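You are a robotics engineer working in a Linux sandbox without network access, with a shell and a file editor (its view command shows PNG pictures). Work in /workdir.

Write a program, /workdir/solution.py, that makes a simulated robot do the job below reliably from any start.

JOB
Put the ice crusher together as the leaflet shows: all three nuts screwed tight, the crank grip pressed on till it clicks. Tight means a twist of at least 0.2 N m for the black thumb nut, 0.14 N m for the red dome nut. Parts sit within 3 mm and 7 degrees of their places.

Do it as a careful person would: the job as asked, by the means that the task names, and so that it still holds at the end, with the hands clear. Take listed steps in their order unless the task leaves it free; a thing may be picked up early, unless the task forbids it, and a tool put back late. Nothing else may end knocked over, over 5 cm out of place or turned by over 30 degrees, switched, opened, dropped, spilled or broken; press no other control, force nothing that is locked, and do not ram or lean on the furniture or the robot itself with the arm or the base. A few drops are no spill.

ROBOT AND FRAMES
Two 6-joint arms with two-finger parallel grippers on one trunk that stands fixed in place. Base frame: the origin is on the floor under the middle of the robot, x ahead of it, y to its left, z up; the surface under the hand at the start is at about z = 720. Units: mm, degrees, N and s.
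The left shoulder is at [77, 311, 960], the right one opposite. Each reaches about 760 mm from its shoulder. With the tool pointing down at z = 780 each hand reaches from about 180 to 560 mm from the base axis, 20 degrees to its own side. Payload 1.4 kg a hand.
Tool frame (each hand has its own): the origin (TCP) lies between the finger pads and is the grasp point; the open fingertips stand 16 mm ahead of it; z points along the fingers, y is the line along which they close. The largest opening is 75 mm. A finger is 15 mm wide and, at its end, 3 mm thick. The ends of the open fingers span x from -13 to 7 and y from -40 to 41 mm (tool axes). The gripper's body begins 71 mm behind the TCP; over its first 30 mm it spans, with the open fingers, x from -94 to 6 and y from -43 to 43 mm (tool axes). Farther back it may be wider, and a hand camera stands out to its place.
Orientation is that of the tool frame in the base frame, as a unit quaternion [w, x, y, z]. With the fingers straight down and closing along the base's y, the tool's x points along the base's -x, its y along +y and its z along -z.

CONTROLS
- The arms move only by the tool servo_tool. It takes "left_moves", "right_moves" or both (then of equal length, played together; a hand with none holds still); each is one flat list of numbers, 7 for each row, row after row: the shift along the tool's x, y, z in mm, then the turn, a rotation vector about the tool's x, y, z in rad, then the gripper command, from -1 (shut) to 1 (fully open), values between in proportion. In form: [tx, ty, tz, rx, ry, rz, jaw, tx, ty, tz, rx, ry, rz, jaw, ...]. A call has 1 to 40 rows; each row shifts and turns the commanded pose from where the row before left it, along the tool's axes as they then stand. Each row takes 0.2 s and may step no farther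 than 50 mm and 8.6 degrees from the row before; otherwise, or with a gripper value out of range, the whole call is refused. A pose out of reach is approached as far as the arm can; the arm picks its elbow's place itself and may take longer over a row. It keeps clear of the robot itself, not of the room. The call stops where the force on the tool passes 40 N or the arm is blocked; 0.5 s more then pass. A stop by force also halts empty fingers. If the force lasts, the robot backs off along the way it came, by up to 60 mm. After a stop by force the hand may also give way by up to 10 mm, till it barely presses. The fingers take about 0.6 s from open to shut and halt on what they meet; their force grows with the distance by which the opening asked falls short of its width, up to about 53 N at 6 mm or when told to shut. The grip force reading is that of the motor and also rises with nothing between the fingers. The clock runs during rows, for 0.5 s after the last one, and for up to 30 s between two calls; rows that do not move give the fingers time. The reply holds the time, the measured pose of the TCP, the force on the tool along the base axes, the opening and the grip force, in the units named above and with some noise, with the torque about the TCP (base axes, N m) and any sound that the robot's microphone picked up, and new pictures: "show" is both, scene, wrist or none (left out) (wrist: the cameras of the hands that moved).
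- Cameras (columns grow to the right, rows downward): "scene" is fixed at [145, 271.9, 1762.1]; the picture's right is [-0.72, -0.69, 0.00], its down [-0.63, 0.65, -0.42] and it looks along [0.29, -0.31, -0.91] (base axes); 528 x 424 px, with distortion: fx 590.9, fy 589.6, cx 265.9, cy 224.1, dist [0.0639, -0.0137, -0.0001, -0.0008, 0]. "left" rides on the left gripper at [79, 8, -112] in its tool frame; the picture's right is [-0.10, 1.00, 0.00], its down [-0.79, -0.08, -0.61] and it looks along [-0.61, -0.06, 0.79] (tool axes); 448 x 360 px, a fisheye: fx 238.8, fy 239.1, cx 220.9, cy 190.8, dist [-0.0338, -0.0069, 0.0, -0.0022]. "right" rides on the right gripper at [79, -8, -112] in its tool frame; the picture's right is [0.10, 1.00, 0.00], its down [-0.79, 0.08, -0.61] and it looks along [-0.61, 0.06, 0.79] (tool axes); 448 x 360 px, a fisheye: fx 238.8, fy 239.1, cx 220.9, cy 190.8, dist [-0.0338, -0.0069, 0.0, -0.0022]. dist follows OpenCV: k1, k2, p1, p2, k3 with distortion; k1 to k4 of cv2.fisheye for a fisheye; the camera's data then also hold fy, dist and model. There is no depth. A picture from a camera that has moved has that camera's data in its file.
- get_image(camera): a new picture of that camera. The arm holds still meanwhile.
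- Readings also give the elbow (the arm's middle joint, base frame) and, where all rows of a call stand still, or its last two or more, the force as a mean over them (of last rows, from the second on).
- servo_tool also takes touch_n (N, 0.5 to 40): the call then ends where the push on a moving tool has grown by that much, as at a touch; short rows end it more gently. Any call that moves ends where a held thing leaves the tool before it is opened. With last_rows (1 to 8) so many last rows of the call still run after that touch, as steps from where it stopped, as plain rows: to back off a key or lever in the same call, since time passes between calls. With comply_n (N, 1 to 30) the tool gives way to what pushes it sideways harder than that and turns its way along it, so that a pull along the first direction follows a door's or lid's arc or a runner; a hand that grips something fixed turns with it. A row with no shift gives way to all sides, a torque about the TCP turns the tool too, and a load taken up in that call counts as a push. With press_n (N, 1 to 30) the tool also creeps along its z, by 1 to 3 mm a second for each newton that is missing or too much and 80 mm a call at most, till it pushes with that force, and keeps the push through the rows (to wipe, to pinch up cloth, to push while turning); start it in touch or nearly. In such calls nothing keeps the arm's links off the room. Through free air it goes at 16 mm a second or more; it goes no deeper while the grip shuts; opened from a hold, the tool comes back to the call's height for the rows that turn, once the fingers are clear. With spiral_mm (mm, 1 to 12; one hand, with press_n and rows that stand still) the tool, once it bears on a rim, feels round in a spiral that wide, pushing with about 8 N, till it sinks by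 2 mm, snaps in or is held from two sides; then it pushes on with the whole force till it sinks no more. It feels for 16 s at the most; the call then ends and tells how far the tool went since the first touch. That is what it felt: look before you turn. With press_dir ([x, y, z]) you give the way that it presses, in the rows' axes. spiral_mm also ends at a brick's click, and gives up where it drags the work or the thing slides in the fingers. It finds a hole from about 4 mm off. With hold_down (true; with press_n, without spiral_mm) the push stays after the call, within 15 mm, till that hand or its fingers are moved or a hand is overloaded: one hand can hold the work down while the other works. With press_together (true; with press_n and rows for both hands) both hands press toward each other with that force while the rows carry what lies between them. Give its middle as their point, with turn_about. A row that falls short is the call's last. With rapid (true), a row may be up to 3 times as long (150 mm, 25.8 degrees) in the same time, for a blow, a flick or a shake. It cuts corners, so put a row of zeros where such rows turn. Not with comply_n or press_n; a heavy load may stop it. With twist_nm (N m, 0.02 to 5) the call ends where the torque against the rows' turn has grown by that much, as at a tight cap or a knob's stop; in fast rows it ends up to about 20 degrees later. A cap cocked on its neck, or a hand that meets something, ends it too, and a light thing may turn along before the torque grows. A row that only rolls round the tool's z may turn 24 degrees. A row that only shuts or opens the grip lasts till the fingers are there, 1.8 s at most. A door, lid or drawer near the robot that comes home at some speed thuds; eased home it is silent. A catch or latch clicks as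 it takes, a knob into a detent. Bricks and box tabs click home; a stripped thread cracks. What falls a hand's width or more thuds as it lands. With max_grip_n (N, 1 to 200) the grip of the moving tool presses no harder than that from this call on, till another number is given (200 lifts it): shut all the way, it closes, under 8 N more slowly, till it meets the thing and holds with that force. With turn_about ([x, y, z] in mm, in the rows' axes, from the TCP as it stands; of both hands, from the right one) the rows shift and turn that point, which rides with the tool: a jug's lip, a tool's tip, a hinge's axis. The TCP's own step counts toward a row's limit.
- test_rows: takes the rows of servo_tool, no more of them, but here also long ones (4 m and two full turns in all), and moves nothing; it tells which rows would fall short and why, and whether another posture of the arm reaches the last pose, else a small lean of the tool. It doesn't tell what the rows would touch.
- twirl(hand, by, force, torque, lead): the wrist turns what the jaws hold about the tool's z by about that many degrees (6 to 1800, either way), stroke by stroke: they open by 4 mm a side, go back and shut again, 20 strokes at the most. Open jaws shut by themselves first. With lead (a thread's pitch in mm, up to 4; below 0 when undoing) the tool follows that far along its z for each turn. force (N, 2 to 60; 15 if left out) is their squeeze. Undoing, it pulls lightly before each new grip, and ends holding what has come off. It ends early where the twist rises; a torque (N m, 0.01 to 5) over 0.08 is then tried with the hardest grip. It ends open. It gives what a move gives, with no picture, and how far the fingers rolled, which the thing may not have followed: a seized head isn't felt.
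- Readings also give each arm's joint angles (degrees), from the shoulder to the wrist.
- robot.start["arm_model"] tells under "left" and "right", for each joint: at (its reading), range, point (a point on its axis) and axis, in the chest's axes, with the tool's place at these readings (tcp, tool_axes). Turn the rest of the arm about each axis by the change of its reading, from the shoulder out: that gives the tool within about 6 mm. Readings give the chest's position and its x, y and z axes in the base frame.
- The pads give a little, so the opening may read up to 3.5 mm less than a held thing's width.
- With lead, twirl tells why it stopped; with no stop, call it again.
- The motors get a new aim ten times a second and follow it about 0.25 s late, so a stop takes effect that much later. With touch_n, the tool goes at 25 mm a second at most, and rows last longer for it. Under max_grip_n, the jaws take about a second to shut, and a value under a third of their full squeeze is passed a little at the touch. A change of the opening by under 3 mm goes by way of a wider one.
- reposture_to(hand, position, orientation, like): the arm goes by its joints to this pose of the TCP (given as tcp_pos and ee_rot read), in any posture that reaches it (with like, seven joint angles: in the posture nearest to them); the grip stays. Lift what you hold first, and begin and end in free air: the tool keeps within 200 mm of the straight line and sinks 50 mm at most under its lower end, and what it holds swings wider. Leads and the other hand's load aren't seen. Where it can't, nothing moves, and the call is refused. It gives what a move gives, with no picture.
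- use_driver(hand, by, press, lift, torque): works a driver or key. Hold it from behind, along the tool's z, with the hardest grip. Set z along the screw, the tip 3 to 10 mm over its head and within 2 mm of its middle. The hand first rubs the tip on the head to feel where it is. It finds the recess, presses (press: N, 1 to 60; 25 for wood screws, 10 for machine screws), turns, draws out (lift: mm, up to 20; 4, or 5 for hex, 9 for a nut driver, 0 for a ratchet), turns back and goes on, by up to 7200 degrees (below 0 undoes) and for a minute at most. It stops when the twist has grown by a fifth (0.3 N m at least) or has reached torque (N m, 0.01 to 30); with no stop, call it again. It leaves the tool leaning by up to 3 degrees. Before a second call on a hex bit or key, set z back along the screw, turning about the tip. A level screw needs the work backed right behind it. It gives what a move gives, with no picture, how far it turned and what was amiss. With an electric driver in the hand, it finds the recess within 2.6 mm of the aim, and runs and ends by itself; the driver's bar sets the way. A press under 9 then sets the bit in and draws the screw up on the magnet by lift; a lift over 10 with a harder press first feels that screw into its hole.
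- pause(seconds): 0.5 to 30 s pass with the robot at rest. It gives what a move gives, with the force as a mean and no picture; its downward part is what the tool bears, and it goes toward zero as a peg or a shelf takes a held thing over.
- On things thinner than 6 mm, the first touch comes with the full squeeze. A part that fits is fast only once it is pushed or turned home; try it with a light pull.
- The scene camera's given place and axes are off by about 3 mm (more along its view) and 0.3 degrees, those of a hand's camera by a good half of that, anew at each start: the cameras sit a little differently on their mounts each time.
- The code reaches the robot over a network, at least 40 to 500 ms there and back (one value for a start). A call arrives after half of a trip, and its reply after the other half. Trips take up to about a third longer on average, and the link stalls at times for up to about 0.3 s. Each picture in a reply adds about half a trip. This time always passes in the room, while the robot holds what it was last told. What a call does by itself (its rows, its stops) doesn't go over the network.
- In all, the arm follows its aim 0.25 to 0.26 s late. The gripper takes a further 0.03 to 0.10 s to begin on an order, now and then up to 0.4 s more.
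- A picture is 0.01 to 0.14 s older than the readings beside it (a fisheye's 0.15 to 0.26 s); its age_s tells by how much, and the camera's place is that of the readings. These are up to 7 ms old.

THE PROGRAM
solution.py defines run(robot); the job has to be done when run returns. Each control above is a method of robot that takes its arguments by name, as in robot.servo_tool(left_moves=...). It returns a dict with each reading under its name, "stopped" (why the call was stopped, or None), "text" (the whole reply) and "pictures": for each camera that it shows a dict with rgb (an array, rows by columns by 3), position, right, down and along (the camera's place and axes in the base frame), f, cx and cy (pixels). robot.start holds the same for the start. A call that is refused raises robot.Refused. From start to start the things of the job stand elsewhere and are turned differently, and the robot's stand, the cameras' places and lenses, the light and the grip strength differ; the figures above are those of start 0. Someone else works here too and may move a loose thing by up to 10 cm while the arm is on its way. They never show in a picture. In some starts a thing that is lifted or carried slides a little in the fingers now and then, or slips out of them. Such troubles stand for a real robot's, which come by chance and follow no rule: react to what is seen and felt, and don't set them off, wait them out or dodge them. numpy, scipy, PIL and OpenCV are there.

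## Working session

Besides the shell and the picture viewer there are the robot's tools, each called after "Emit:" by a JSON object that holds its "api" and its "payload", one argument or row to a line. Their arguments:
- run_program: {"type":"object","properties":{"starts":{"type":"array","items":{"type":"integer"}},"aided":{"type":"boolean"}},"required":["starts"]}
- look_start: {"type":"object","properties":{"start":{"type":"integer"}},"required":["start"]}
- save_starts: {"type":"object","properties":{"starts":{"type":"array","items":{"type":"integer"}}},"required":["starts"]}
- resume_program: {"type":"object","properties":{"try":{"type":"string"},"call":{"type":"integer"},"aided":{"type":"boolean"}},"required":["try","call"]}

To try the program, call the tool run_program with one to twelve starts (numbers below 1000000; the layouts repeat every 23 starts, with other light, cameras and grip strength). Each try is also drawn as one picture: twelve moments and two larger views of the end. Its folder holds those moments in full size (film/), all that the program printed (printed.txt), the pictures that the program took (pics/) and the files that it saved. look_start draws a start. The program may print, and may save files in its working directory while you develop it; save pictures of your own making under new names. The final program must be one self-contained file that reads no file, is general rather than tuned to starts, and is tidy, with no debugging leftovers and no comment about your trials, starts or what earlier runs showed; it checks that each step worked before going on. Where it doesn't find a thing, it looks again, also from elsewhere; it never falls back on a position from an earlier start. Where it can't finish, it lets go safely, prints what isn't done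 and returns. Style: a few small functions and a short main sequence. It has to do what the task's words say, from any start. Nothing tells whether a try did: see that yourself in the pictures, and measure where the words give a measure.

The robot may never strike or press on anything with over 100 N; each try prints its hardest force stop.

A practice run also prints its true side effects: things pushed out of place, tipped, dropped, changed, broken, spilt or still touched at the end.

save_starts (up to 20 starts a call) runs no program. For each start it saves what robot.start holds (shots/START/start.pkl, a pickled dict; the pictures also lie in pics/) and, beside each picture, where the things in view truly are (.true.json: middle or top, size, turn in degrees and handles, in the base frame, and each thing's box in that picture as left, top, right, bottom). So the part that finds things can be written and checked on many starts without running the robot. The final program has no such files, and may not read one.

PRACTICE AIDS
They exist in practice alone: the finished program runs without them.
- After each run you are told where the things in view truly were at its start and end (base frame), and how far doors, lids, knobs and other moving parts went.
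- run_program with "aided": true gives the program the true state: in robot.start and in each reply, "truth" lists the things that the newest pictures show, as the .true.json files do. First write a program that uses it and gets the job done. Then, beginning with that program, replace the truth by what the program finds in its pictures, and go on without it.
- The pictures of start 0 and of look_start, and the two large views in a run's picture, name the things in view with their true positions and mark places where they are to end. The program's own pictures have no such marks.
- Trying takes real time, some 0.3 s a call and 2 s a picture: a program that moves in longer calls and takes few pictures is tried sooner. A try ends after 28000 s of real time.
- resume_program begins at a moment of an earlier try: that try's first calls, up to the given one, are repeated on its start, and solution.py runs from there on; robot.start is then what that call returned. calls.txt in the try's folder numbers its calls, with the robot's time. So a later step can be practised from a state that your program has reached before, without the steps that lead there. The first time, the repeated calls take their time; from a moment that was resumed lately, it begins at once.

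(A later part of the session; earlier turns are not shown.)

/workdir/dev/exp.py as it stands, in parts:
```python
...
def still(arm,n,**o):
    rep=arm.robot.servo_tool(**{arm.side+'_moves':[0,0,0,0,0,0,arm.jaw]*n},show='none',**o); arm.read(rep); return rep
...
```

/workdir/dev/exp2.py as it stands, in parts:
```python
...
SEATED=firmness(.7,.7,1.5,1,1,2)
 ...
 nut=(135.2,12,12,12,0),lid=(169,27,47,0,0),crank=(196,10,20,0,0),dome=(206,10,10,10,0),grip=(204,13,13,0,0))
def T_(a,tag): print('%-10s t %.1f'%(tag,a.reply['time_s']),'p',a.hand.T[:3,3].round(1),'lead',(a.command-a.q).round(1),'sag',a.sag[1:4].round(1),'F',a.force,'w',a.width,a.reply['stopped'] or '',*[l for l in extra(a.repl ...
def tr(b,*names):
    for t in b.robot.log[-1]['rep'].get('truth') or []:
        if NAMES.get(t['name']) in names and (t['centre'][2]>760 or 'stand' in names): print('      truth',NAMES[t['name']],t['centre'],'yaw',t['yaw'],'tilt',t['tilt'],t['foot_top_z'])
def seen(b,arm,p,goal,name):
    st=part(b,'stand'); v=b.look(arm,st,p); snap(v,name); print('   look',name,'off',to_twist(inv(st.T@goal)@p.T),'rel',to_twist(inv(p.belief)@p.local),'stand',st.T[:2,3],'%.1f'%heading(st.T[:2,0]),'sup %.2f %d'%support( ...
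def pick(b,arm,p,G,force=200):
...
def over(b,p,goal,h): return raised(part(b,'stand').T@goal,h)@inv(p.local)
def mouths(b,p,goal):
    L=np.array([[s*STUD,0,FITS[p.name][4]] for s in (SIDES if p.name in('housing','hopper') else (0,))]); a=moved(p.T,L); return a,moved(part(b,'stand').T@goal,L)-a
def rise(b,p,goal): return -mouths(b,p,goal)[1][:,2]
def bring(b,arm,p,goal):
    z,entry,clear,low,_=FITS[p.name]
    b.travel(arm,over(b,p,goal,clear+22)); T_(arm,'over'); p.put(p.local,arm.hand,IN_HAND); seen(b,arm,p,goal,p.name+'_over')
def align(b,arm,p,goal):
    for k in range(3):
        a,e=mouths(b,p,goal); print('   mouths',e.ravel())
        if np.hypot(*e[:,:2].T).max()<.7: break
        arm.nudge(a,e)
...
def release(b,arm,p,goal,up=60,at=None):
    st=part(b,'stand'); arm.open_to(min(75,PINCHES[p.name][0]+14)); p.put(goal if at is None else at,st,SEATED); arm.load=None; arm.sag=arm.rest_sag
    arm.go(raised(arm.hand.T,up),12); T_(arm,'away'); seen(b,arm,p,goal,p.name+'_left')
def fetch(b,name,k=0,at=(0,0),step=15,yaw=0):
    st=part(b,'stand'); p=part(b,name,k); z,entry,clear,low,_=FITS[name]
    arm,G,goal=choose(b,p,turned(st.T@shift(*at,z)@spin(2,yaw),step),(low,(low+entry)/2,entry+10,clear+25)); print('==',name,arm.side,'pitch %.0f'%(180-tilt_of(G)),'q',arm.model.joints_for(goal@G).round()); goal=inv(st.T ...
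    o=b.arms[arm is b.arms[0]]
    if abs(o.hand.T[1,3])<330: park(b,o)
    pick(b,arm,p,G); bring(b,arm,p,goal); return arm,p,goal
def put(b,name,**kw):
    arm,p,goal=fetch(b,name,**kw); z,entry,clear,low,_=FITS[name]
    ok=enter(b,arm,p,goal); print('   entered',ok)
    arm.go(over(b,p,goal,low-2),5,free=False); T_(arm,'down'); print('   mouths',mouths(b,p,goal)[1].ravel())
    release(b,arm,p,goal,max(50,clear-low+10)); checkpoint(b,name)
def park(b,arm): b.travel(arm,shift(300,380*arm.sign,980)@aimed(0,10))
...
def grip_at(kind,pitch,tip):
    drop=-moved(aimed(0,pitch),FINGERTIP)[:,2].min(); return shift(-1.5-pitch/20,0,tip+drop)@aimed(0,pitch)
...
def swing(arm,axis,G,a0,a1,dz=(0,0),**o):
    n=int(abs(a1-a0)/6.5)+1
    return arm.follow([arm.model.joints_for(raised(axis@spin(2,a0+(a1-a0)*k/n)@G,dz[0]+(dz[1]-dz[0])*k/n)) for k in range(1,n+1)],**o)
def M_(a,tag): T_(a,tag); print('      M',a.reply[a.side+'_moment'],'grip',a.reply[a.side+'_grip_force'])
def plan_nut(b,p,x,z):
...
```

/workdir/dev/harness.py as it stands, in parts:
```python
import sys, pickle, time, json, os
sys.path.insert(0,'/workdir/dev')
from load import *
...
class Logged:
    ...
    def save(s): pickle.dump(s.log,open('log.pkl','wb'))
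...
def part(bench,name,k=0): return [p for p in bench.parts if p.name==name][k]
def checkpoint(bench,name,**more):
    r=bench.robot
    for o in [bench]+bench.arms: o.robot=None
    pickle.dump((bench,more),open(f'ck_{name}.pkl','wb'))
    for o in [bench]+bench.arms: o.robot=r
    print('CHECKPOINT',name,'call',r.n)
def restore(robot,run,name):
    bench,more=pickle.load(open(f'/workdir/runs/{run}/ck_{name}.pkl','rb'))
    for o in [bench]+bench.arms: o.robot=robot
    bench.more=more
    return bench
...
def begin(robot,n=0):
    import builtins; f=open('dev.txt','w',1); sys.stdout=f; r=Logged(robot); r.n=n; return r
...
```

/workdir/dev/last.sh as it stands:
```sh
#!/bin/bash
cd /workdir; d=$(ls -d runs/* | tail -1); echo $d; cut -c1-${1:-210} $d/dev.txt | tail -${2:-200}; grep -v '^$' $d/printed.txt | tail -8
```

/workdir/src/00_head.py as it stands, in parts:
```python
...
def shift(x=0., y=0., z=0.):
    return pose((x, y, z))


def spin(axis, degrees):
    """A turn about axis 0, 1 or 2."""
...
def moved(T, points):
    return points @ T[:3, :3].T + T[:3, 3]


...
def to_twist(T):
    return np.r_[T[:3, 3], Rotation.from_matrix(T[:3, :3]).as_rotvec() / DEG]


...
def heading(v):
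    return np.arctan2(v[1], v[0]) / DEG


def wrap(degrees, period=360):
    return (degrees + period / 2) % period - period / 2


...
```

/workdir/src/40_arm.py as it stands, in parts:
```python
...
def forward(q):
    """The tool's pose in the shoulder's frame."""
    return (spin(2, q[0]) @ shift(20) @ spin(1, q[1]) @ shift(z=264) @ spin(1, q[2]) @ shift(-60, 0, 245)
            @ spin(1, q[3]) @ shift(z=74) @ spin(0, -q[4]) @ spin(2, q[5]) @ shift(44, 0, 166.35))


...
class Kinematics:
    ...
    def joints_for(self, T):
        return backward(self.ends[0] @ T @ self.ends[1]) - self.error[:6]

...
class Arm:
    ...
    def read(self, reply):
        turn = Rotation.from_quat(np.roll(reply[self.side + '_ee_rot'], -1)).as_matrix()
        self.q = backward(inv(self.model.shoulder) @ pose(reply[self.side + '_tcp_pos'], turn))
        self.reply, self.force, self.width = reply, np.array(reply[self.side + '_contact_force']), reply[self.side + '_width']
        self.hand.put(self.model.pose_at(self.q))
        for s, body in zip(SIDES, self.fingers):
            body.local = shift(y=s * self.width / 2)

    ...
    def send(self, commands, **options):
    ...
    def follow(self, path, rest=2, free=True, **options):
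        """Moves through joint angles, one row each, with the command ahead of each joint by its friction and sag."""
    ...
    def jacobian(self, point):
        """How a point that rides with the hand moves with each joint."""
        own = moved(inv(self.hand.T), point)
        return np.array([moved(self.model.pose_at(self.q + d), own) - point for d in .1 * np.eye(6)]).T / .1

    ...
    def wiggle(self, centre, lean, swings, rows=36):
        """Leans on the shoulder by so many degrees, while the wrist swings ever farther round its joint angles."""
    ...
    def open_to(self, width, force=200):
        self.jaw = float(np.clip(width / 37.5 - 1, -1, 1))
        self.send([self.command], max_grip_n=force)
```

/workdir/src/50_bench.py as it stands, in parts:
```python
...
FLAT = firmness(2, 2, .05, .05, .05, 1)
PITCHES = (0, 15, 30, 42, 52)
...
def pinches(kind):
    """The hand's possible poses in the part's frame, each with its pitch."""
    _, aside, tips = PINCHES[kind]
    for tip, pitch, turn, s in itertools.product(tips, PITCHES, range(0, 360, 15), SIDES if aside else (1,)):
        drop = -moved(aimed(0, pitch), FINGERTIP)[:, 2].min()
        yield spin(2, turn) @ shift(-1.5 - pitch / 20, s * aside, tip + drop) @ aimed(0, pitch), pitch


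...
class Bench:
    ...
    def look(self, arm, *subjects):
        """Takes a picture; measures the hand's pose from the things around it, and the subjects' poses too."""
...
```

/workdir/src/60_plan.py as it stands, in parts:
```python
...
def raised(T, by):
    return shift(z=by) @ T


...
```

```bash
cd /workdir && cat > solution.py <<'E'
import sys; sys.path.insert(0,'/workdir/dev')
from exp2 import *
def run(robot):
    robot=begin(robot,195); b=restore(robot,'013_start23','nut_over'); st=part(b,'stand'); m=b.more; goal,lo,hi,G=m['goal'],m['lo'],m['hi'],m['G']; arm=b.arms[1]; p=part(b,'nut',0)
    try:
        a,e=mouths(b,p,goal); dq=(-e[:,2].mean()-12+8)/-arm.jacobian(a[0])[2,1]; q=arm.q
        arm.follow([q+[0,dq*k/3,0,0,0,0] for k in (1,2,3)],free=False); T_(arm,'lean'); seen(b,arm,p,goal,'lean')
        axis=shift(*p.T[:3,3]); G2=inv(axis)@arm.hand.T
        swing(arm,axis,G2,0,lo-hi,(-4,-4),free=False); M_(arm,'stroke')
        arm.open_to(35); p.put(inv(st.T)@p.T,st,SEATED); arm.load=None
        forces=[12]*13+[20,30,53]
        for k,F in enumerate(forces):
            z=max(7-k*.55,1.5)
            axis=shift(*moved(st.T,np.array([STUD,0,135.2+z])))
            swing(arm,axis,G,lo,hi); 
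            if k%4==0: b.look(arm,st); axis=shift(*moved(st.T,np.array([STUD,0,135.2+z])))
            print('   off',to_twist(inv(axis@spin(2,hi)@G)@arm.hand.T))
            arm.open_to(0,F)
            swing(arm,axis,G,hi,lo,(0,-1),free=False); M_(arm,'stroke %d F%d'%(k,F)); tr(b,'nut')
            arm.open_to(35)
            if k==9: checkpoint(b,'nut9')
        seen(b,arm,p,goal,'end'); tr(b,'stand')
    finally: robot.save()
E
```

```text
(no output)
```

Emit:
{"api": "resume_program", "payload": {
  "try": "013_start23",
  "call": 195,
  "aided": true
}}

```text
start 23: the program ran to its end; ended at 696 s after 74 calls; force stops 0; side effects: none; picture: runs/014_start23/film.png
truly, at the start (base frame, mm): crusher stand middle [482.0, 14.0, 803.0], turned -90.0 degrees; steel catch cup middle [540.0, 184.0, 763.0], turned 3.0 degrees; red mill housing middle [467.0, 259.0, 792.0], turned 0.0 degrees; brass bush middle [618.0, 175.0, 726.0], turned -36.0 degrees; toothed ring middle [326.0, 73.0, 748.0], turned 4.0 degrees; toothed rotor middle [596.0, 11.0, 769.0], turned -100.0 degrees; white hopper middle [467.0, -231.0, 754.0], turned 0.0 degrees; blue hopper lid middle [347.0, -151.0, 741.0], turned 180.0 degrees; crank arm middle [263.0, -52.0, 738.0], turned 124.0 degrees; black thumb nut middle [333.0, -17.0, 736.0], turned -151.0 degrees; black thumb nut middle [427.0, 160.0, 736.0], turned 49.0 degrees; red dome nut middle [236.0, -173.0, 730.0], turned 64.0 degrees; black crank grip middle [587.0, 120.0, 737.0], turned -174.0 degrees; crusher parts board middle [422.0, 14.0, 724.0], turned -90.0 degrees; teal t-shirt middle [490.0, 478.0, 734.0]
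truly, at the end (base frame, mm): crusher stand middle [463.0, 33.0, 803.0], turned -108.0 degrees; steel catch cup middle [462.0, 33.0, 779.0], turned -17.0 degrees; red mill housing middle [462.0, 34.0, 882.0], turned -108.0 degrees; toothed ring middle [462.0, 34.0, 842.0], turned -33.0 degrees; toothed rotor middle [462.0, 34.0, 886.0], turned -145.0 degrees; white hopper middle [462.0, 34.0, 878.0], turned 72.0 degrees; blue hopper lid middle [347.0, -151.0, 741.0], turned 180.0 degrees; crank arm middle [262.0, -52.0, 738.0], turned 123.0 degrees; black thumb nut middle [439.0, -41.0, 872.0], turned -105.0 degrees; black thumb nut middle [427.0, 160.0, 736.0], turned 49.0 degrees; red dome nut middle [236.0, -173.0, 730.0], turned 64.0 degrees; black crank grip middle [587.0, 120.0, 737.0], turned -174.0 degrees; crusher parts board middle [422.0, 14.0, 724.0], turned -90.0 degrees; leaflet middle [746.0, -70.0, 853.0], turned -91.0 degrees; teal t-shirt middle [490.0, 478.0, 734.0]
```

```bash
/workdir/dev/last.sh
```

```text
runs/014_start23
lean       t 391.6 p [486.5 -63.9 887.3] lead [-0.3  1.1  0.2  2.7  0.6 -0.3] sag [-0.2 -0.3  1. ] F [-13.5  -6.5  -1.6] w 23.2 
   look lean off [ 0.29 -0.16  6.11 -0.09 -0.23  0.16] rel [ 0.97 -0.68  0.26 -2.12  0.31 -0.  ] stand [484.07  14.94] -89.9 sup 0.40 53 est [484.04 -62.98 877.79]
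      truth nut [482.0, -64.0, 878.0] yaw -65.0 tilt 0 [871.0, 886.0]
stroke     t 401.0 p [478.8 -61.3 889.1] lead [ 0.   1.4 -0.7  0.6 -0.4  1.3] sag [-0.2 -0.3  1. ] F [-5.9 -4.2  0.4] w 23.2 
      M [-0.45, 0.77, 0.1] grip 52.8
   off [-1.63  4.41  0.01 -1.4  -0.1   0.14]
stroke 0 F12 t 420.2 p [480.3 -64.2 888.9] lead [-0.4  1.1 -1.2  1.   1.3  0.5] sag [-0.5  0.1  0.6] F [-10.5  -5.4   0.4] w 23.9 
      M [-0.03, -0.07, 0.05] grip 13.8
      truth nut [482.0, -64.0, 877.0] yaw -104.0 tilt 0 [870.0, 885.0]
   off [-0.69  4.47  0.24 -0.64  0.07  0.38]
stroke 1 F12 t 438.3 p [480.6 -63.5 889.7] lead [-0.3  1.1 -0.8  0.3  0.8  0.6] sag [-0.2 -0.3  0.5] F [-10.   -6.   -0.2] w 24.0 
      M [-0.05, 0.01, 0.05] grip 13.2
      truth nut [482.0, -64.0, 877.0] yaw 57.0 tilt 0 [869.0, 884.0]
   off [-1.68  3.38  1.36 -0.8   0.02  0.3 ]
stroke 2 F12 t 456.4 p [481.1 -64.2 888.2] lead [-0.2  1.3 -1.4  0.5  1.   1.1] sag [-0.2 -0.4  0.4] F [-9.8 -6.3 -0.5] w 23.7 
      M [-0.06, 0.07, 0.1] grip 14.1
      truth nut [482.0, -64.0, 876.0] yaw -144.0 tilt 0 [869.0, 884.0]
   off [-1.6  -0.07  2.01 -0.22 -0.02 -0.03]
stroke 3 F12 t 474.3 p [481.1 -64.5 886.6] lead [-0.3  1.  -1.4  0.5  1.2  0.6] sag [-0.3 -0.4  0.4] F [-10.3  -5.9  -0.6] w 24.3 
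      M [-0.07, -0.01, 0.09] grip 8.8
      truth nut [482.0, -64.0, 876.0] yaw 16.0 tilt 0 [868.0, 883.0]
   off [-2.45  1.23 -0.27 -0.07  0.12 -0.22]
stroke 4 F12 t 493.4 p [480.8 -64.4 888.4] lead [-0.4  1.2 -1.2  0.2  1.4  0.9] sag [-0.1 -0.6  0.5] F [-9.8 -6.4  0.2] w 24.1 
      M [-0.06, 0.04, 0.06] grip 13.3
      truth nut [482.0, -64.0, 875.0] yaw 177.0 tilt 0 [868.0, 883.0]
   off [-2.18  1.09  0.87 -0.16  0.01  0.13]
stroke 5 F12 t 511.4 p [480.9 -64.5 886.7] lead [-0.3  1.7 -2.3  1.   1.3  0.8] sag [-0.  -0.8  0.5] F [-10.6  -6.7  -0.7] w 23.8 
      M [-0.03, -0.2, 0.04] grip 14.4
      truth nut [482.0, -64.0, 875.0] yaw -24.0 tilt 0 [867.0, 882.0]
   off [-2.3   0.74  0.27  0.    0.07  0.21]
stroke 6 F12 t 529.1 p [481.  -63.9 886.5] lead [-0.4  1.7 -2.2  0.7  1.4  0.6] sag [ 0.1 -1.   0.6] F [-8.7 -5.9 -0.3] w 24.3 
      M [-0.1, 0.01, 0.06] grip 9.0
      truth nut [482.0, -64.0, 874.0] yaw 135.0 tilt 0 [866.0, 881.0]
   off [-2.32 -1.66  0.41  0.17  0.23 -0.07]
stroke 7 F12 t 547.1 p [480.8 -64.3 885.7] lead [-0.4  1.9 -2.4  1.   1.4  0.6] sag [ 0.1 -1.   0.7] F [-10.7  -6.9   0. ] w 23.9 
      M [-0.05, 0.01, 0.08] grip 13.3
      truth nut [482.0, -64.0, 873.0] yaw -63.0 tilt 0 [866.0, 881.0]
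   off [-1.62  1.67  1.09 -0.31 -0.08 -0.13]
stroke 8 F12 t 566.5 p [480.7 -63.9 884.6] lead [-0.4  1.6 -2.1  0.8  1.3  0.7] sag [ 0.2 -1.2  0.7] F [-10.6  -6.4   0.2] w 23.5 
      M [-0.03, -0.02, 0.09] grip 12.4
      truth nut [482.0, -64.0, 873.0] yaw 96.0 tilt 0 [865.0, 880.0]
   off [-1.38 -0.41  0.76 -0.26  0.06 -0.26]
stroke 9 F12 t 584.4 p [479.6 -61.7 884.7] lead [-0.4  1.9 -2.5  1.4  0.6  1.8] sag [ 0.1 -1.   0.6] F [-9.9 -5.8  0.3] w 23.9 
      M [-0.06, 0.13, 0.32] grip 14.5
      truth nut [482.0, -64.0, 872.0] yaw -80.0 tilt 0 [865.0, 880.0]
CHECKPOINT nut9 call 242
   off [-0.45 -0.28  0.76 -0.28  0.04 -0.37]
stroke 10 F12 t 600.2 p [498.8 -64.  888. ] lead [0. 0. 0. 0. 0. 0.] sag [-0.1 -0.8  0.5] F [3.9 2.3 0.7] w 3.4 stopped in row 23 (right hand): the held thing left the tool; the commanded pose is now the measur
      M [-0.05, 0.03, -0.06] grip 0.0
      truth nut [482.0, -64.0, 872.0] yaw -83.0 tilt 0 [865.0, 880.0]
   off [-4.27  1.81 -1.07 -1.1  -0.84 -1.48]
stroke 11 F12 t 616.8 p [472.8 -55.6 883.5] lead [0. 0. 0. 0. 0. 0.] sag [-0.3 -0.3  0.2] F [2.3 1.9 1.2] w 8.1 stopped in row 19 (right hand): the held thing left the tool; the commanded pose is now the measur
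      M [-0.08, 0.04, -0.06] grip 0.1
      truth nut [439.0, -41.0, 872.0] yaw -105.0 tilt 0 [865.0, 880.0]
   off [ 0.99 -1.69 -7.2   0.31 -0.6  -2.47]
stroke 12 F12 t 639.8 p [477.7 -53.2 885.9] lead [-0.3  1.9 -1.5  1.7  0.1  2.8] sag [-0.3  0.2 -0.2] F [-11.1  -5.9  -2. ] w 0.0 
      M [-0.03, -0.07, 0.06] grip 7.7
      truth nut [439.0, -41.0, 872.0] yaw -105.0 tilt 0 [865.0, 880.0]
   off [-2.81 -1.03 -1.42  0.36 -0.38 -1.76]
stroke 13 F20 t 658.8 p [477.7 -54.1 884.1] lead [-0.4  2.3 -2.3  2.2  0.4  2.5] sag [-0.  -0.1 -0.1] F [-9.9 -5.9 -1.8] w 0.1 
      M [-0.03, -0.09, 0.02] grip 7.2
      truth nut [439.0, -41.0, 872.0] yaw -105.0 tilt 0 [865.0, 880.0]
   off [-1.86 -0.72 -0.04  0.04 -0.04 -1.42]
stroke 14 F30 t 676.9 p [479.1 -52.5 884.1] lead [-0.3  2.  -1.7  2.1  0.2  2.7] sag [ 0.1 -0.2 -0. ] F [-6.6 -4.  -0.8] w 0.0 
      M [-0.01, -0.02, 0.04] grip 30.2
      truth nut [439.0, -41.0, 872.0] yaw -105.0 tilt 0 [865.0, 880.0]
   off [-1.9  -0.88  1.23  0.1  -0.21 -1.37]
stroke 15 F53 t 694.2 p [478.7 -52.3 883.5] lead [-0.4  2.1 -2.   2.2  0.3  2.6] sag [ 0.2 -0.5  0.1] F [-1.2  0.3  1.7] w 0.0 
      M [-0.06, 0.0, 0.04] grip 40.5
      truth nut [439.0, -41.0, 872.0] yaw -105.0 tilt 0 [865.0, 880.0]
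   look end off [  2.71   5.4    0.83   0.77  -2.   160.3 ] rel [ 0.01 -0.29 -0.19  0.11 -0.03 -0.  ] stand [481.14  18.  ] -90.8 sup 0.08 49 est [474.31 -61.41 872.51]
      truth nut [439.0, -41.0, 872.0] yaw -105.0 tilt 0 [865.0, 880.0]
      truth stand [463.0, 33.0, 803.0] yaw -108.0 tilt 0 [729.0, 876.0]
```

```bash
cd /workdir && cat > solution.py <<'E'
import sys; sys.path.insert(0,'/workdir/dev')
from exp2 import *
def run(robot):
    robot=begin(robot,242); b=restore(robot,'014_start23','nut9'); st=part(b,'stand'); arm=b.arms[1]; p=part(b,'nut',0); G=grip_at('nut',15,3.5); lo,hi=-70,130
    try:
        axis=shift(*moved(st.T,np.array([STUD,0,135.2+1.5])))
        def now(): return heading(arm.hand.T[:2,1])-90
        for F,tw in ((20,.15),(30,.1)):
            arm.open_to(35); swing(arm,axis,G,now(),0); arm.go(axis@G,5,1.5); arm.open_to(0,F); swing(arm,axis,G,0,80,free=False); M_(arm,'undo'); tr(b,'nut')
            swing(arm,axis,G,80,-60,free=False,twist_nm=tw); M_(arm,'twist'); tr(b,'nut'); b.look(arm,st); tr(b,'nut','stand'); print(now())
            still(arm,3); M_(arm,'still')
        arm.open_to(0,53); a=now()
        for d in (2,4,6,8,11,15,20):
            arm.follow([arm.model.joints_for(axis@spin(2,a-d)@G)],free=False); M_(arm,'lead %d'%d); b.look(arm,st); tr(b,'nut','stand'); print(now()-a)
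    finally: robot.save()
E
```

```text
(no output)
```

Emit:
{"api": "resume_program", "payload": {
  "try": "014_start23",
  "call": 242,
  "aided": true
}}

```text
start 23: the program crashed; ended at 606 s after 10 calls; force stops 0; side effects: mill nut0 is still touched; picture: runs/015_start23/film.png
truly, at the start (base frame, mm): crusher stand middle [482.0, 14.0, 803.0], turned -90.0 degrees; steel catch cup middle [540.0, 184.0, 763.0], turned 3.0 degrees; red mill housing middle [467.0, 259.0, 792.0], turned 0.0 degrees; brass bush middle [618.0, 175.0, 726.0], turned -36.0 degrees; toothed ring middle [326.0, 73.0, 748.0], turned 4.0 degrees; toothed rotor middle [596.0, 11.0, 769.0], turned -100.0 degrees; white hopper middle [467.0, -231.0, 754.0], turned 0.0 degrees; blue hopper lid middle [347.0, -151.0, 741.0], turned 180.0 degrees; crank arm middle [263.0, -52.0, 738.0], turned 124.0 degrees; black thumb nut middle [333.0, -17.0, 736.0], turned -151.0 degrees; black thumb nut middle [427.0, 160.0, 736.0], turned 49.0 degrees; red dome nut middle [236.0, -173.0, 730.0], turned 64.0 degrees; black crank grip middle [587.0, 120.0, 737.0], turned -174.0 degrees; crusher parts board middle [422.0, 14.0, 724.0], turned -90.0 degrees; teal t-shirt middle [490.0, 478.0, 734.0]
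truly, at the end (base frame, mm): crusher stand middle [482.0, 14.0, 803.0], turned -90.0 degrees; steel catch cup middle [483.0, 14.0, 779.0], turned 0.0 degrees; red mill housing middle [481.0, 15.0, 882.0], turned -90.0 degrees; toothed ring middle [481.0, 15.0, 842.0], turned -15.0 degrees; toothed rotor middle [482.0, 15.0, 886.0], turned -131.0 degrees; white hopper middle [481.0, 15.0, 878.0], turned 90.0 degrees; blue hopper lid middle [347.0, -151.0, 741.0], turned 180.0 degrees; crank arm middle [262.0, -52.0, 738.0], turned 123.0 degrees; black thumb nut middle [482.0, -64.0, 872.0], turned -75.0 degrees; black thumb nut middle [427.0, 160.0, 736.0], turned 49.0 degrees; red dome nut middle [236.0, -173.0, 730.0], turned 64.0 degrees; black crank grip middle [587.0, 120.0, 737.0], turned -174.0 degrees; crusher parts board middle [422.0, 14.0, 724.0], turned -90.0 degrees; leaflet middle [746.0, -70.0, 853.0], turned -91.0 degrees; teal t-shirt middle [490.0, 478.0, 734.0]
Traceback (most recent call last):
  File "solution.py", line 11, in run
    still(arm,3); M_(arm,'still')
    ^^^^^
NameError: name 'still' is not defined. Did you mean: 'tell'?
```

```bash
/workdir/dev/last.sh 330
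```

```text
runs/015_start23
undo       t 600.2 p [485.6 -64.3 884.8] lead [-0.3  1.3 -1.8  1.9  0.7 -0.8] sag [-0.1 -1.   0.7] F [-8.3 -4.2  0.4] w 23.6 
      M [0.04, 0.14, -0.05] grip 15.6
      truth nut [482.0, -64.0, 873.0] yaw 6.0 tilt 0 [865.0, 880.0]
twist      t 605.2 p [482.3 -64.2 885.2] lead [0. 0. 0. 0. 0. 0.] sag [-0.1 -1.   0.7] F [5.  3.2 1.9] w 23.7 stopped in row 14 (right hand): the torque grew by the amount asked; the commanded pose is now the measured one stopped in row 14 (right hand): the torque grew by the amount asked; the commanded pose is now the measured 
      M [0.05, -0.07, -0.22] grip 15.4
      truth nut [482.0, -64.0, 872.0] yaw -76.0 tilt 0 [865.0, 880.0]
      truth stand [482.0, 14.0, 803.0] yaw -90.0 tilt 0 [729.0, 876.0]
      truth nut [482.0, -64.0, 872.0] yaw -75.0 tilt 0 [865.0, 880.0]
      truth nut [427.0, 160.0, 736.0] yaw 49.0 tilt 0 [729.0, 744.0]
-1.2403076991407573
  File "<frozen runpy>", line 203, in _run_module_as_main
  File "<frozen runpy>", line 88, in _run_code
  File "solution.py", line 11, in run
    still(arm,3); M_(arm,'still')
    ^^^^^
NameError: name 'still' is not defined. Did you mean: 'tell'?
```

```bash
cd /workdir && cat >> dev/exp2.py <<'E'
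def still(arm,n,**o):
    rep=arm.robot.servo_tool(**{arm.side+'_moves':[0,0,0,0,0,0,arm.jaw]*n},show='none',**o); arm.read(rep); return rep
E
sed -i 's/((20,.15),(30,.1))/((20,.25),)/' solution.py; sed -i "s/for l in extra(a.reply) if 'mean force' not in l/for l in extra(a.reply) if 'mean force' not in l and 'stopped in' not in l/" dev/exp2.py
```

```text
(no output)
```

Emit:
{"api": "resume_program", "payload": {
  "try": "014_start23",
  "call": 242,
  "aided": true
}}

```text
start 23: the program ran to its end; ended at 626 s after 26 calls; force stops 0; side effects: mill nut0 is still touched; picture: runs/016_start23/film.png
truly, at the start (base frame, mm): crusher stand middle [482.0, 14.0, 803.0], turned -90.0 degrees; steel catch cup middle [540.0, 184.0, 763.0], turned 3.0 degrees; red mill housing middle [467.0, 259.0, 792.0], turned 0.0 degrees; brass bush middle [618.0, 175.0, 726.0], turned -36.0 degrees; toothed ring middle [326.0, 73.0, 748.0], turned 4.0 degrees; toothed rotor middle [596.0, 11.0, 769.0], turned -100.0 degrees; white hopper middle [467.0, -231.0, 754.0], turned 0.0 degrees; blue hopper lid middle [347.0, -151.0, 741.0], turned 180.0 degrees; crank arm middle [263.0, -52.0, 738.0], turned 124.0 degrees; black thumb nut middle [333.0, -17.0, 736.0], turned -151.0 degrees; black thumb nut middle [427.0, 160.0, 736.0], turned 49.0 degrees; red dome nut middle [236.0, -173.0, 730.0], turned 64.0 degrees; black crank grip middle [587.0, 120.0, 737.0], turned -174.0 degrees; crusher parts board middle [422.0, 14.0, 724.0], turned -90.0 degrees; teal t-shirt middle [490.0, 478.0, 734.0]
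truly, at the end (base frame, mm): crusher stand middle [482.0, 14.0, 803.0], turned -90.0 degrees; steel catch cup middle [483.0, 14.0, 779.0], turned 0.0 degrees; red mill housing middle [481.0, 15.0, 882.0], turned -90.0 degrees; toothed ring middle [481.0, 15.0, 842.0], turned -15.0 degrees; toothed rotor middle [481.0, 15.0, 886.0], turned -131.0 degrees; white hopper middle [481.0, 15.0, 878.0], turned 90.0 degrees; blue hopper lid middle [347.0, -151.0, 741.0], turned 180.0 degrees; crank arm middle [262.0, -52.0, 738.0], turned 123.0 degrees; black thumb nut middle [482.0, -64.0, 872.0], turned -99.0 degrees; black thumb nut middle [427.0, 160.0, 736.0], turned 49.0 degrees; red dome nut middle [236.0, -173.0, 730.0], turned 64.0 degrees; black crank grip middle [587.0, 120.0, 737.0], turned -174.0 degrees; crusher parts board middle [422.0, 14.0, 724.0], turned -90.0 degrees; leaflet middle [746.0, -70.0, 853.0], turned -91.0 degrees; teal t-shirt middle [490.0, 478.0, 734.0]
```

```bash
/workdir/dev/last.sh 260 | grep -v '427.0, 160'
```

```text
runs/016_start23
undo       t 600.2 p [485.8 -62.8 884.2] lead [-0.2  1.8 -2.4  3.   0.3 -0.9] sag [-0.  -0.8  0.7] F [-8.5 -4.1  0.4] w 23.6 
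      M [0.08, 0.16, -0.05] grip 15.6
      truth nut [482.0, -64.0, 873.0] yaw 5.0 tilt 0 [865.0, 880.0]
twist      t 605.2 p [483.2 -64.4 884.8] lead [0. 0. 0. 0. 0. 0.] sag [-0.  -0.8  0.7] F [3.5 2.1 1.1] w 23.6 stopped in row 15 (right hand): the torque grew by the amount asked; the commanded pose is now the measured one
      M [0.08, -0.07, -0.18] grip 15.4
      truth nut [482.0, -64.0, 872.0] yaw -84.0 tilt 0 [865.0, 880.0]
      truth stand [482.0, 14.0, 803.0] yaw -90.0 tilt 0 [729.0, 876.0]
      truth nut [482.0, -64.0, 872.0] yaw -84.0 tilt 0 [865.0, 880.0]
-10.279032900311066
still      t 607.7 p [485.  -66.  884.1] lead [ 0.   0.  -0.1  0.1 -0.1  0.4] sag [-0.  -0.8  0.7] F [2.9 1.6 2.7] w 23.6 
      M [0.04, 0.02, -0.11] grip 16.2
lead 2     t 610.1 p [484.4 -65.3 885.3] lead [ 0.6 -0.9 -1.1  1.7 -0.3  2.8] sag [-0.  -0.8  0.7] F [9.4 3.5 0.6] w 23.2 
      M [-0.09, 0.19, 0.19] grip 50.7
      truth stand [482.0, 14.0, 803.0] yaw -90.0 tilt 0 [729.0, 876.0]
      truth nut [482.0, -64.0, 872.0] yaw -84.0 tilt 0 [865.0, 880.0]
-0.11426089536610107
lead 4     t 612.7 p [484.  -65.9 882.8] lead [ 0.6  1.5 -2.2  2.5 -0.4  3.5] sag [-0.  -0.8  0.7] F [-7.  -7.6 -0.4] w 23.2 
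      M [0.58, -0.21, 0.35] grip 50.8
      truth stand [482.0, 14.0, 803.0] yaw -90.0 tilt 0 [729.0, 876.0]
      truth nut [482.0, -64.0, 872.0] yaw -85.0 tilt 0 [865.0, 880.0]
-1.6093100371929978
lead 6     t 615.3 p [484.1 -65.7 884.1] lead [ 0.6  1.6 -2.   2.2 -0.2  3.4] sag [-0.  -0.8  0.7] F [-8.6 -7.9  0.2] w 23.2 
      M [0.44, -0.15, 0.4] grip 50.6
      truth stand [482.0, 14.0, 803.0] yaw -90.0 tilt 0 [729.0, 876.0]
      truth nut [482.0, -64.0, 872.0] yaw -87.0 tilt 0 [865.0, 880.0]
-3.7350608746540956
lead 8     t 617.7 p [484.3 -65.7 884.5] lead [ 0.6  1.5 -1.9  2.2 -0.2  3.7] sag [-0.  -0.8  0.7] F [-4.1 -6.1 -0.4] w 23.2 
      M [0.34, 0.0, 0.42] grip 50.5
      truth stand [482.0, 14.0, 803.0] yaw -90.0 tilt 0 [729.0, 876.0]
      truth nut [482.0, -64.0, 872.0] yaw -89.0 tilt 0 [865.0, 880.0]
-5.529926642583604
lead 11    t 620.1 p [484.  -65.7 884.5] lead [ 0.6  1.3 -1.5  1.8 -0.2  3.9] sag [-0.  -0.8  0.7] F [-8.6 -8.1  0.5] w 23.2 
      M [0.47, -0.11, 0.46] grip 50.4
      truth stand [482.0, 14.0, 803.0] yaw -90.0 tilt 0 [729.0, 876.0]
      truth nut [482.0, -64.0, 872.0] yaw -92.0 tilt 0 [865.0, 880.0]
-8.335941847837958
lead 15    t 622.6 p [483.7 -65.5 884.4] lead [ 0.6  1.6 -2.   2.3 -0.2  4.6] sag [-0.  -0.8  0.7] F [-8.5 -7.4  0. ] w 23.2 
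      M [0.11, 0.12, 0.49] grip 50.6
      truth stand [482.0, 14.0, 803.0] yaw -90.0 tilt 0 [729.0, 876.0]
      truth nut [482.0, -64.0, 872.0] yaw -95.0 tilt 0 [865.0, 880.0]
-11.700807238582613
lead 20    t 625.1 p [483.8 -65.1 884.5] lead [ 0.5  1.7 -2.2  2.6 -0.1  4.9] sag [-0.  -0.8  0.7] F [-8.3 -8.2 -0.6] w 23.2 
      M [0.15, 0.11, 0.57] grip 51.0
      truth stand [482.0, 14.0, 803.0] yaw -90.0 tilt 0 [729.0, 876.0]
      truth nut [482.0, -64.0, 872.0] yaw -99.0 tilt 0 [865.0, 880.0]
-16.322597174973723
```

```bash
cd /workdir && cat >> dev/exp2.py <<'E'
def resync(arm):
    T=arm.model.shoulder@forward(arm.q); x,y,z,w=Rotation.from_matrix(T[:3,:3]).as_quat(); q=arm.q
    arm.read(arm.robot.reposture_to(hand=arm.side,position=T[:3,3].tolist(),orientation=[w,x,y,z])); arm.command=q
def lean(b,arm,p,goal,to):
    a,e=mouths(b,p,goal); dq=(-e[:,2].mean()-to)/-arm.jacobian(a[0])[2,1]; q=arm.q
    arm.follow([q+[0,dq*k/3,0,0,0,0] for k in (1,2,3)],free=False); T_(arm,'lean'); print('   mouths',mouths(b,p,goal)[1].ravel())
def screw(b,p,x,z,entry,target,F):
    st=part(b,'stand'); arm,G,t,lo,hi=plan_nut(b,p,x,z); hi-=5; lo+=5
    o=b.arms[arm is b.arms[0]]
    if abs(o.hand.T[1,3])<330: park(b,o)
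    p.put(p.T@spin(2,t),None,FLAT); goal=inv(st.T)@shift(*moved(st.T,np.array([x,0,z])))@spin(2,hi)
    pick(b,arm,p,G); bring(b,arm,p,goal)
    arm.go(over(b,p,goal,entry+6),8,2); seen(b,arm,p,goal,p.name+'near'); align(b,arm,p,goal); lean(b,arm,p,goal,entry-9)
    if rise(b,p,goal)[0]>entry-3: arm.wiggle(arm.q,1.,np.outer((0,.4),[1,1,2])); T_(arm,'wiggle')
    seen(b,arm,p,goal,p.name+'on'); h=rise(b,p,goal)[0]
    axis=shift(*p.T[:3,3]); swing(arm,axis,inv(axis)@arm.hand.T,0,lo-hi,(-4,-4),free=False); M_(arm,'stroke')
    arm.open_to(35); p.put(inv(st.T)@p.T,st,SEATED); arm.load=None
    for k in range(30):
        h=max(h-(hi-lo)/360,0)
        axis=shift(*moved(st.T,np.array([x,0,z+h+1]))); swing(arm,axis,G,lo,hi)
        if k%4==0: seen(b,arm,p,goal,p.name+'s%d'%k); axis=shift(*moved(st.T,np.array([x,0,z+h+1]))); arm.go(axis@spin(2,hi)@G,5,2)
        print('   off',to_twist(inv(axis@spin(2,hi)@G)@arm.hand.T))
        arm.open_to(0,F); done=swing(arm,axis,G,hi,lo,(0,-1),free=False,twist_nm=.12); M_(arm,'stroke %d'%k)
        if not done:
            arm.open_to(0,40); a=heading(arm.hand.T[:2,1])-90
            for d in range(4,50,4):
                arm.follow([arm.model.joints_for(axis@spin(2,a-d)@G)],free=False); M_(arm,'lead %d'%d)
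                if arm.reply[arm.side+'_moment'][2]>target: break
            arm.command_=arm.command; arm.send([arm.q]); arm.open_to(35); break
        arm.open_to(35)
    arm.go(raised(arm.hand.T,60),12); resync(arm); seen(b,arm,p,goal,p.name+'done')
E
python - <<'E'
s=open('/workdir/src/60_plan.py').read()
s=open('/workdir/src/50_bench.py').read()
s=s.replace("""    for tip, pitch, turn, s in itertools.product(tips, PITCHES, range(0, 360, 15), SIDES if aside else (1,)):
""","""    turns = [turn for turn in range(0, 360, 15) if kind != 'crank' or abs(wrap(turn, 180)) <= 30]
    for tip, pitch, turn, s in itertools.product(tips, PITCHES, turns, SIDES if aside else (1,)):
""")
open('/workdir/src/50_bench.py','w').write(s)
E
cat > solution.py <<'E'
import sys; sys.path.insert(0,'/workdir/dev')
from exp2 import *
def run(robot):
    robot=begin(robot,242); b=restore(robot,'014_start23','nut9'); st=part(b,'stand'); arm=b.arms[1]
    try:
        part(b,'nut',0).put(shift(STUD,0,135.5),st,SEATED)
        arm.go(raised(arm.hand.T,60),12); resync(arm)
        screw(b,part(b,'nut',1),-STUD,135.5,11.5,.42,20); checkpoint(b,'nuts')
        put(b,'lid')
        arm,p,goal=fetch(b,'crank',step=180); checkpoint(b,'crank_over',goal=goal,side=arm.side)
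        arm.go(over(b,p,goal,24),8,2); seen(b,arm,p,goal,'c_near'); align(b,arm,p,goal); lean(b,arm,p,goal,2); seen(b,arm,p,goal,'c_lean'); tr(b,'rotor')
        axis=shift(*p.T[:3,3]); G=inv(axis)@arm.hand.T; d=-rise(b,p,goal)[0]-4
        for a0,a1 in ((0,35),(35,-35),(-35,0)):
            swing(arm,axis,G,a0,a1,(d,d),free=False); M_(arm,'turn'); seen(b,arm,p,goal,'c_turn%d'%a1); tr(b,'rotor')
        release(b,arm,p,goal); tr(b,'rotor'); checkpoint(b,'crank')
    finally: robot.save()
E
```

```text
(no output)
```

Emit:
{"api": "resume_program", "payload": {
  "try": "014_start23",
  "call": 242,
  "aided": true
}}

```text
start 23: the program ran to its end; ended at 1062 s after 175 calls; force stops 0; side effects: none; picture: runs/017_start23/film.png
truly, at the start (base frame, mm): crusher stand middle [482.0, 14.0, 803.0], turned -90.0 degrees; steel catch cup middle [540.0, 184.0, 763.0], turned 3.0 degrees; red mill housing middle [467.0, 259.0, 792.0], turned 0.0 degrees; brass bush middle [618.0, 175.0, 726.0], turned -36.0 degrees; toothed ring middle [326.0, 73.0, 748.0], turned 4.0 degrees; toothed rotor middle [596.0, 11.0, 769.0], turned -100.0 degrees; white hopper middle [467.0, -231.0, 754.0], turned 0.0 degrees; blue hopper lid middle [347.0, -151.0, 741.0], turned 180.0 degrees; crank arm middle [263.0, -52.0, 738.0], turned 124.0 degrees; black thumb nut middle [333.0, -17.0, 736.0], turned -151.0 degrees; black thumb nut middle [427.0, 160.0, 736.0], turned 49.0 degrees; red dome nut middle [236.0, -173.0, 730.0], turned 64.0 degrees; black crank grip middle [587.0, 120.0, 737.0], turned -174.0 degrees; crusher parts board middle [422.0, 14.0, 724.0], turned -90.0 degrees; teal t-shirt middle [490.0, 478.0, 734.0]
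truly, at the end (base frame, mm): crusher stand middle [482.0, 14.0, 803.0], turned -90.0 degrees; steel catch cup middle [483.0, 14.0, 779.0], turned 0.0 degrees; red mill housing middle [481.0, 15.0, 882.0], turned -90.0 degrees; toothed rotor middle [481.0, 14.0, 886.0], turned -137.0 degrees; white hopper middle [481.0, 15.0, 878.0], turned 90.0 degrees; blue hopper lid middle [482.0, 14.0, 909.0], turned -150.0 degrees; crank arm middle [474.0, 46.0, 929.0], turned 106.0 degrees; black thumb nut middle [482.0, -64.0, 872.0], turned -74.0 degrees; black thumb nut middle [482.0, 92.0, 872.0], turned 58.0 degrees; red dome nut middle [236.0, -173.0, 730.0], turned 64.0 degrees; black crank grip middle [587.0, 120.0, 737.0], turned -174.0 degrees; crusher parts board middle [422.0, 14.0, 724.0], turned -90.0 degrees; teal t-shirt middle [490.0, 478.0, 734.0]; leaflet middle [746.0, -70.0, 853.0], turned -91.0 degrees
```

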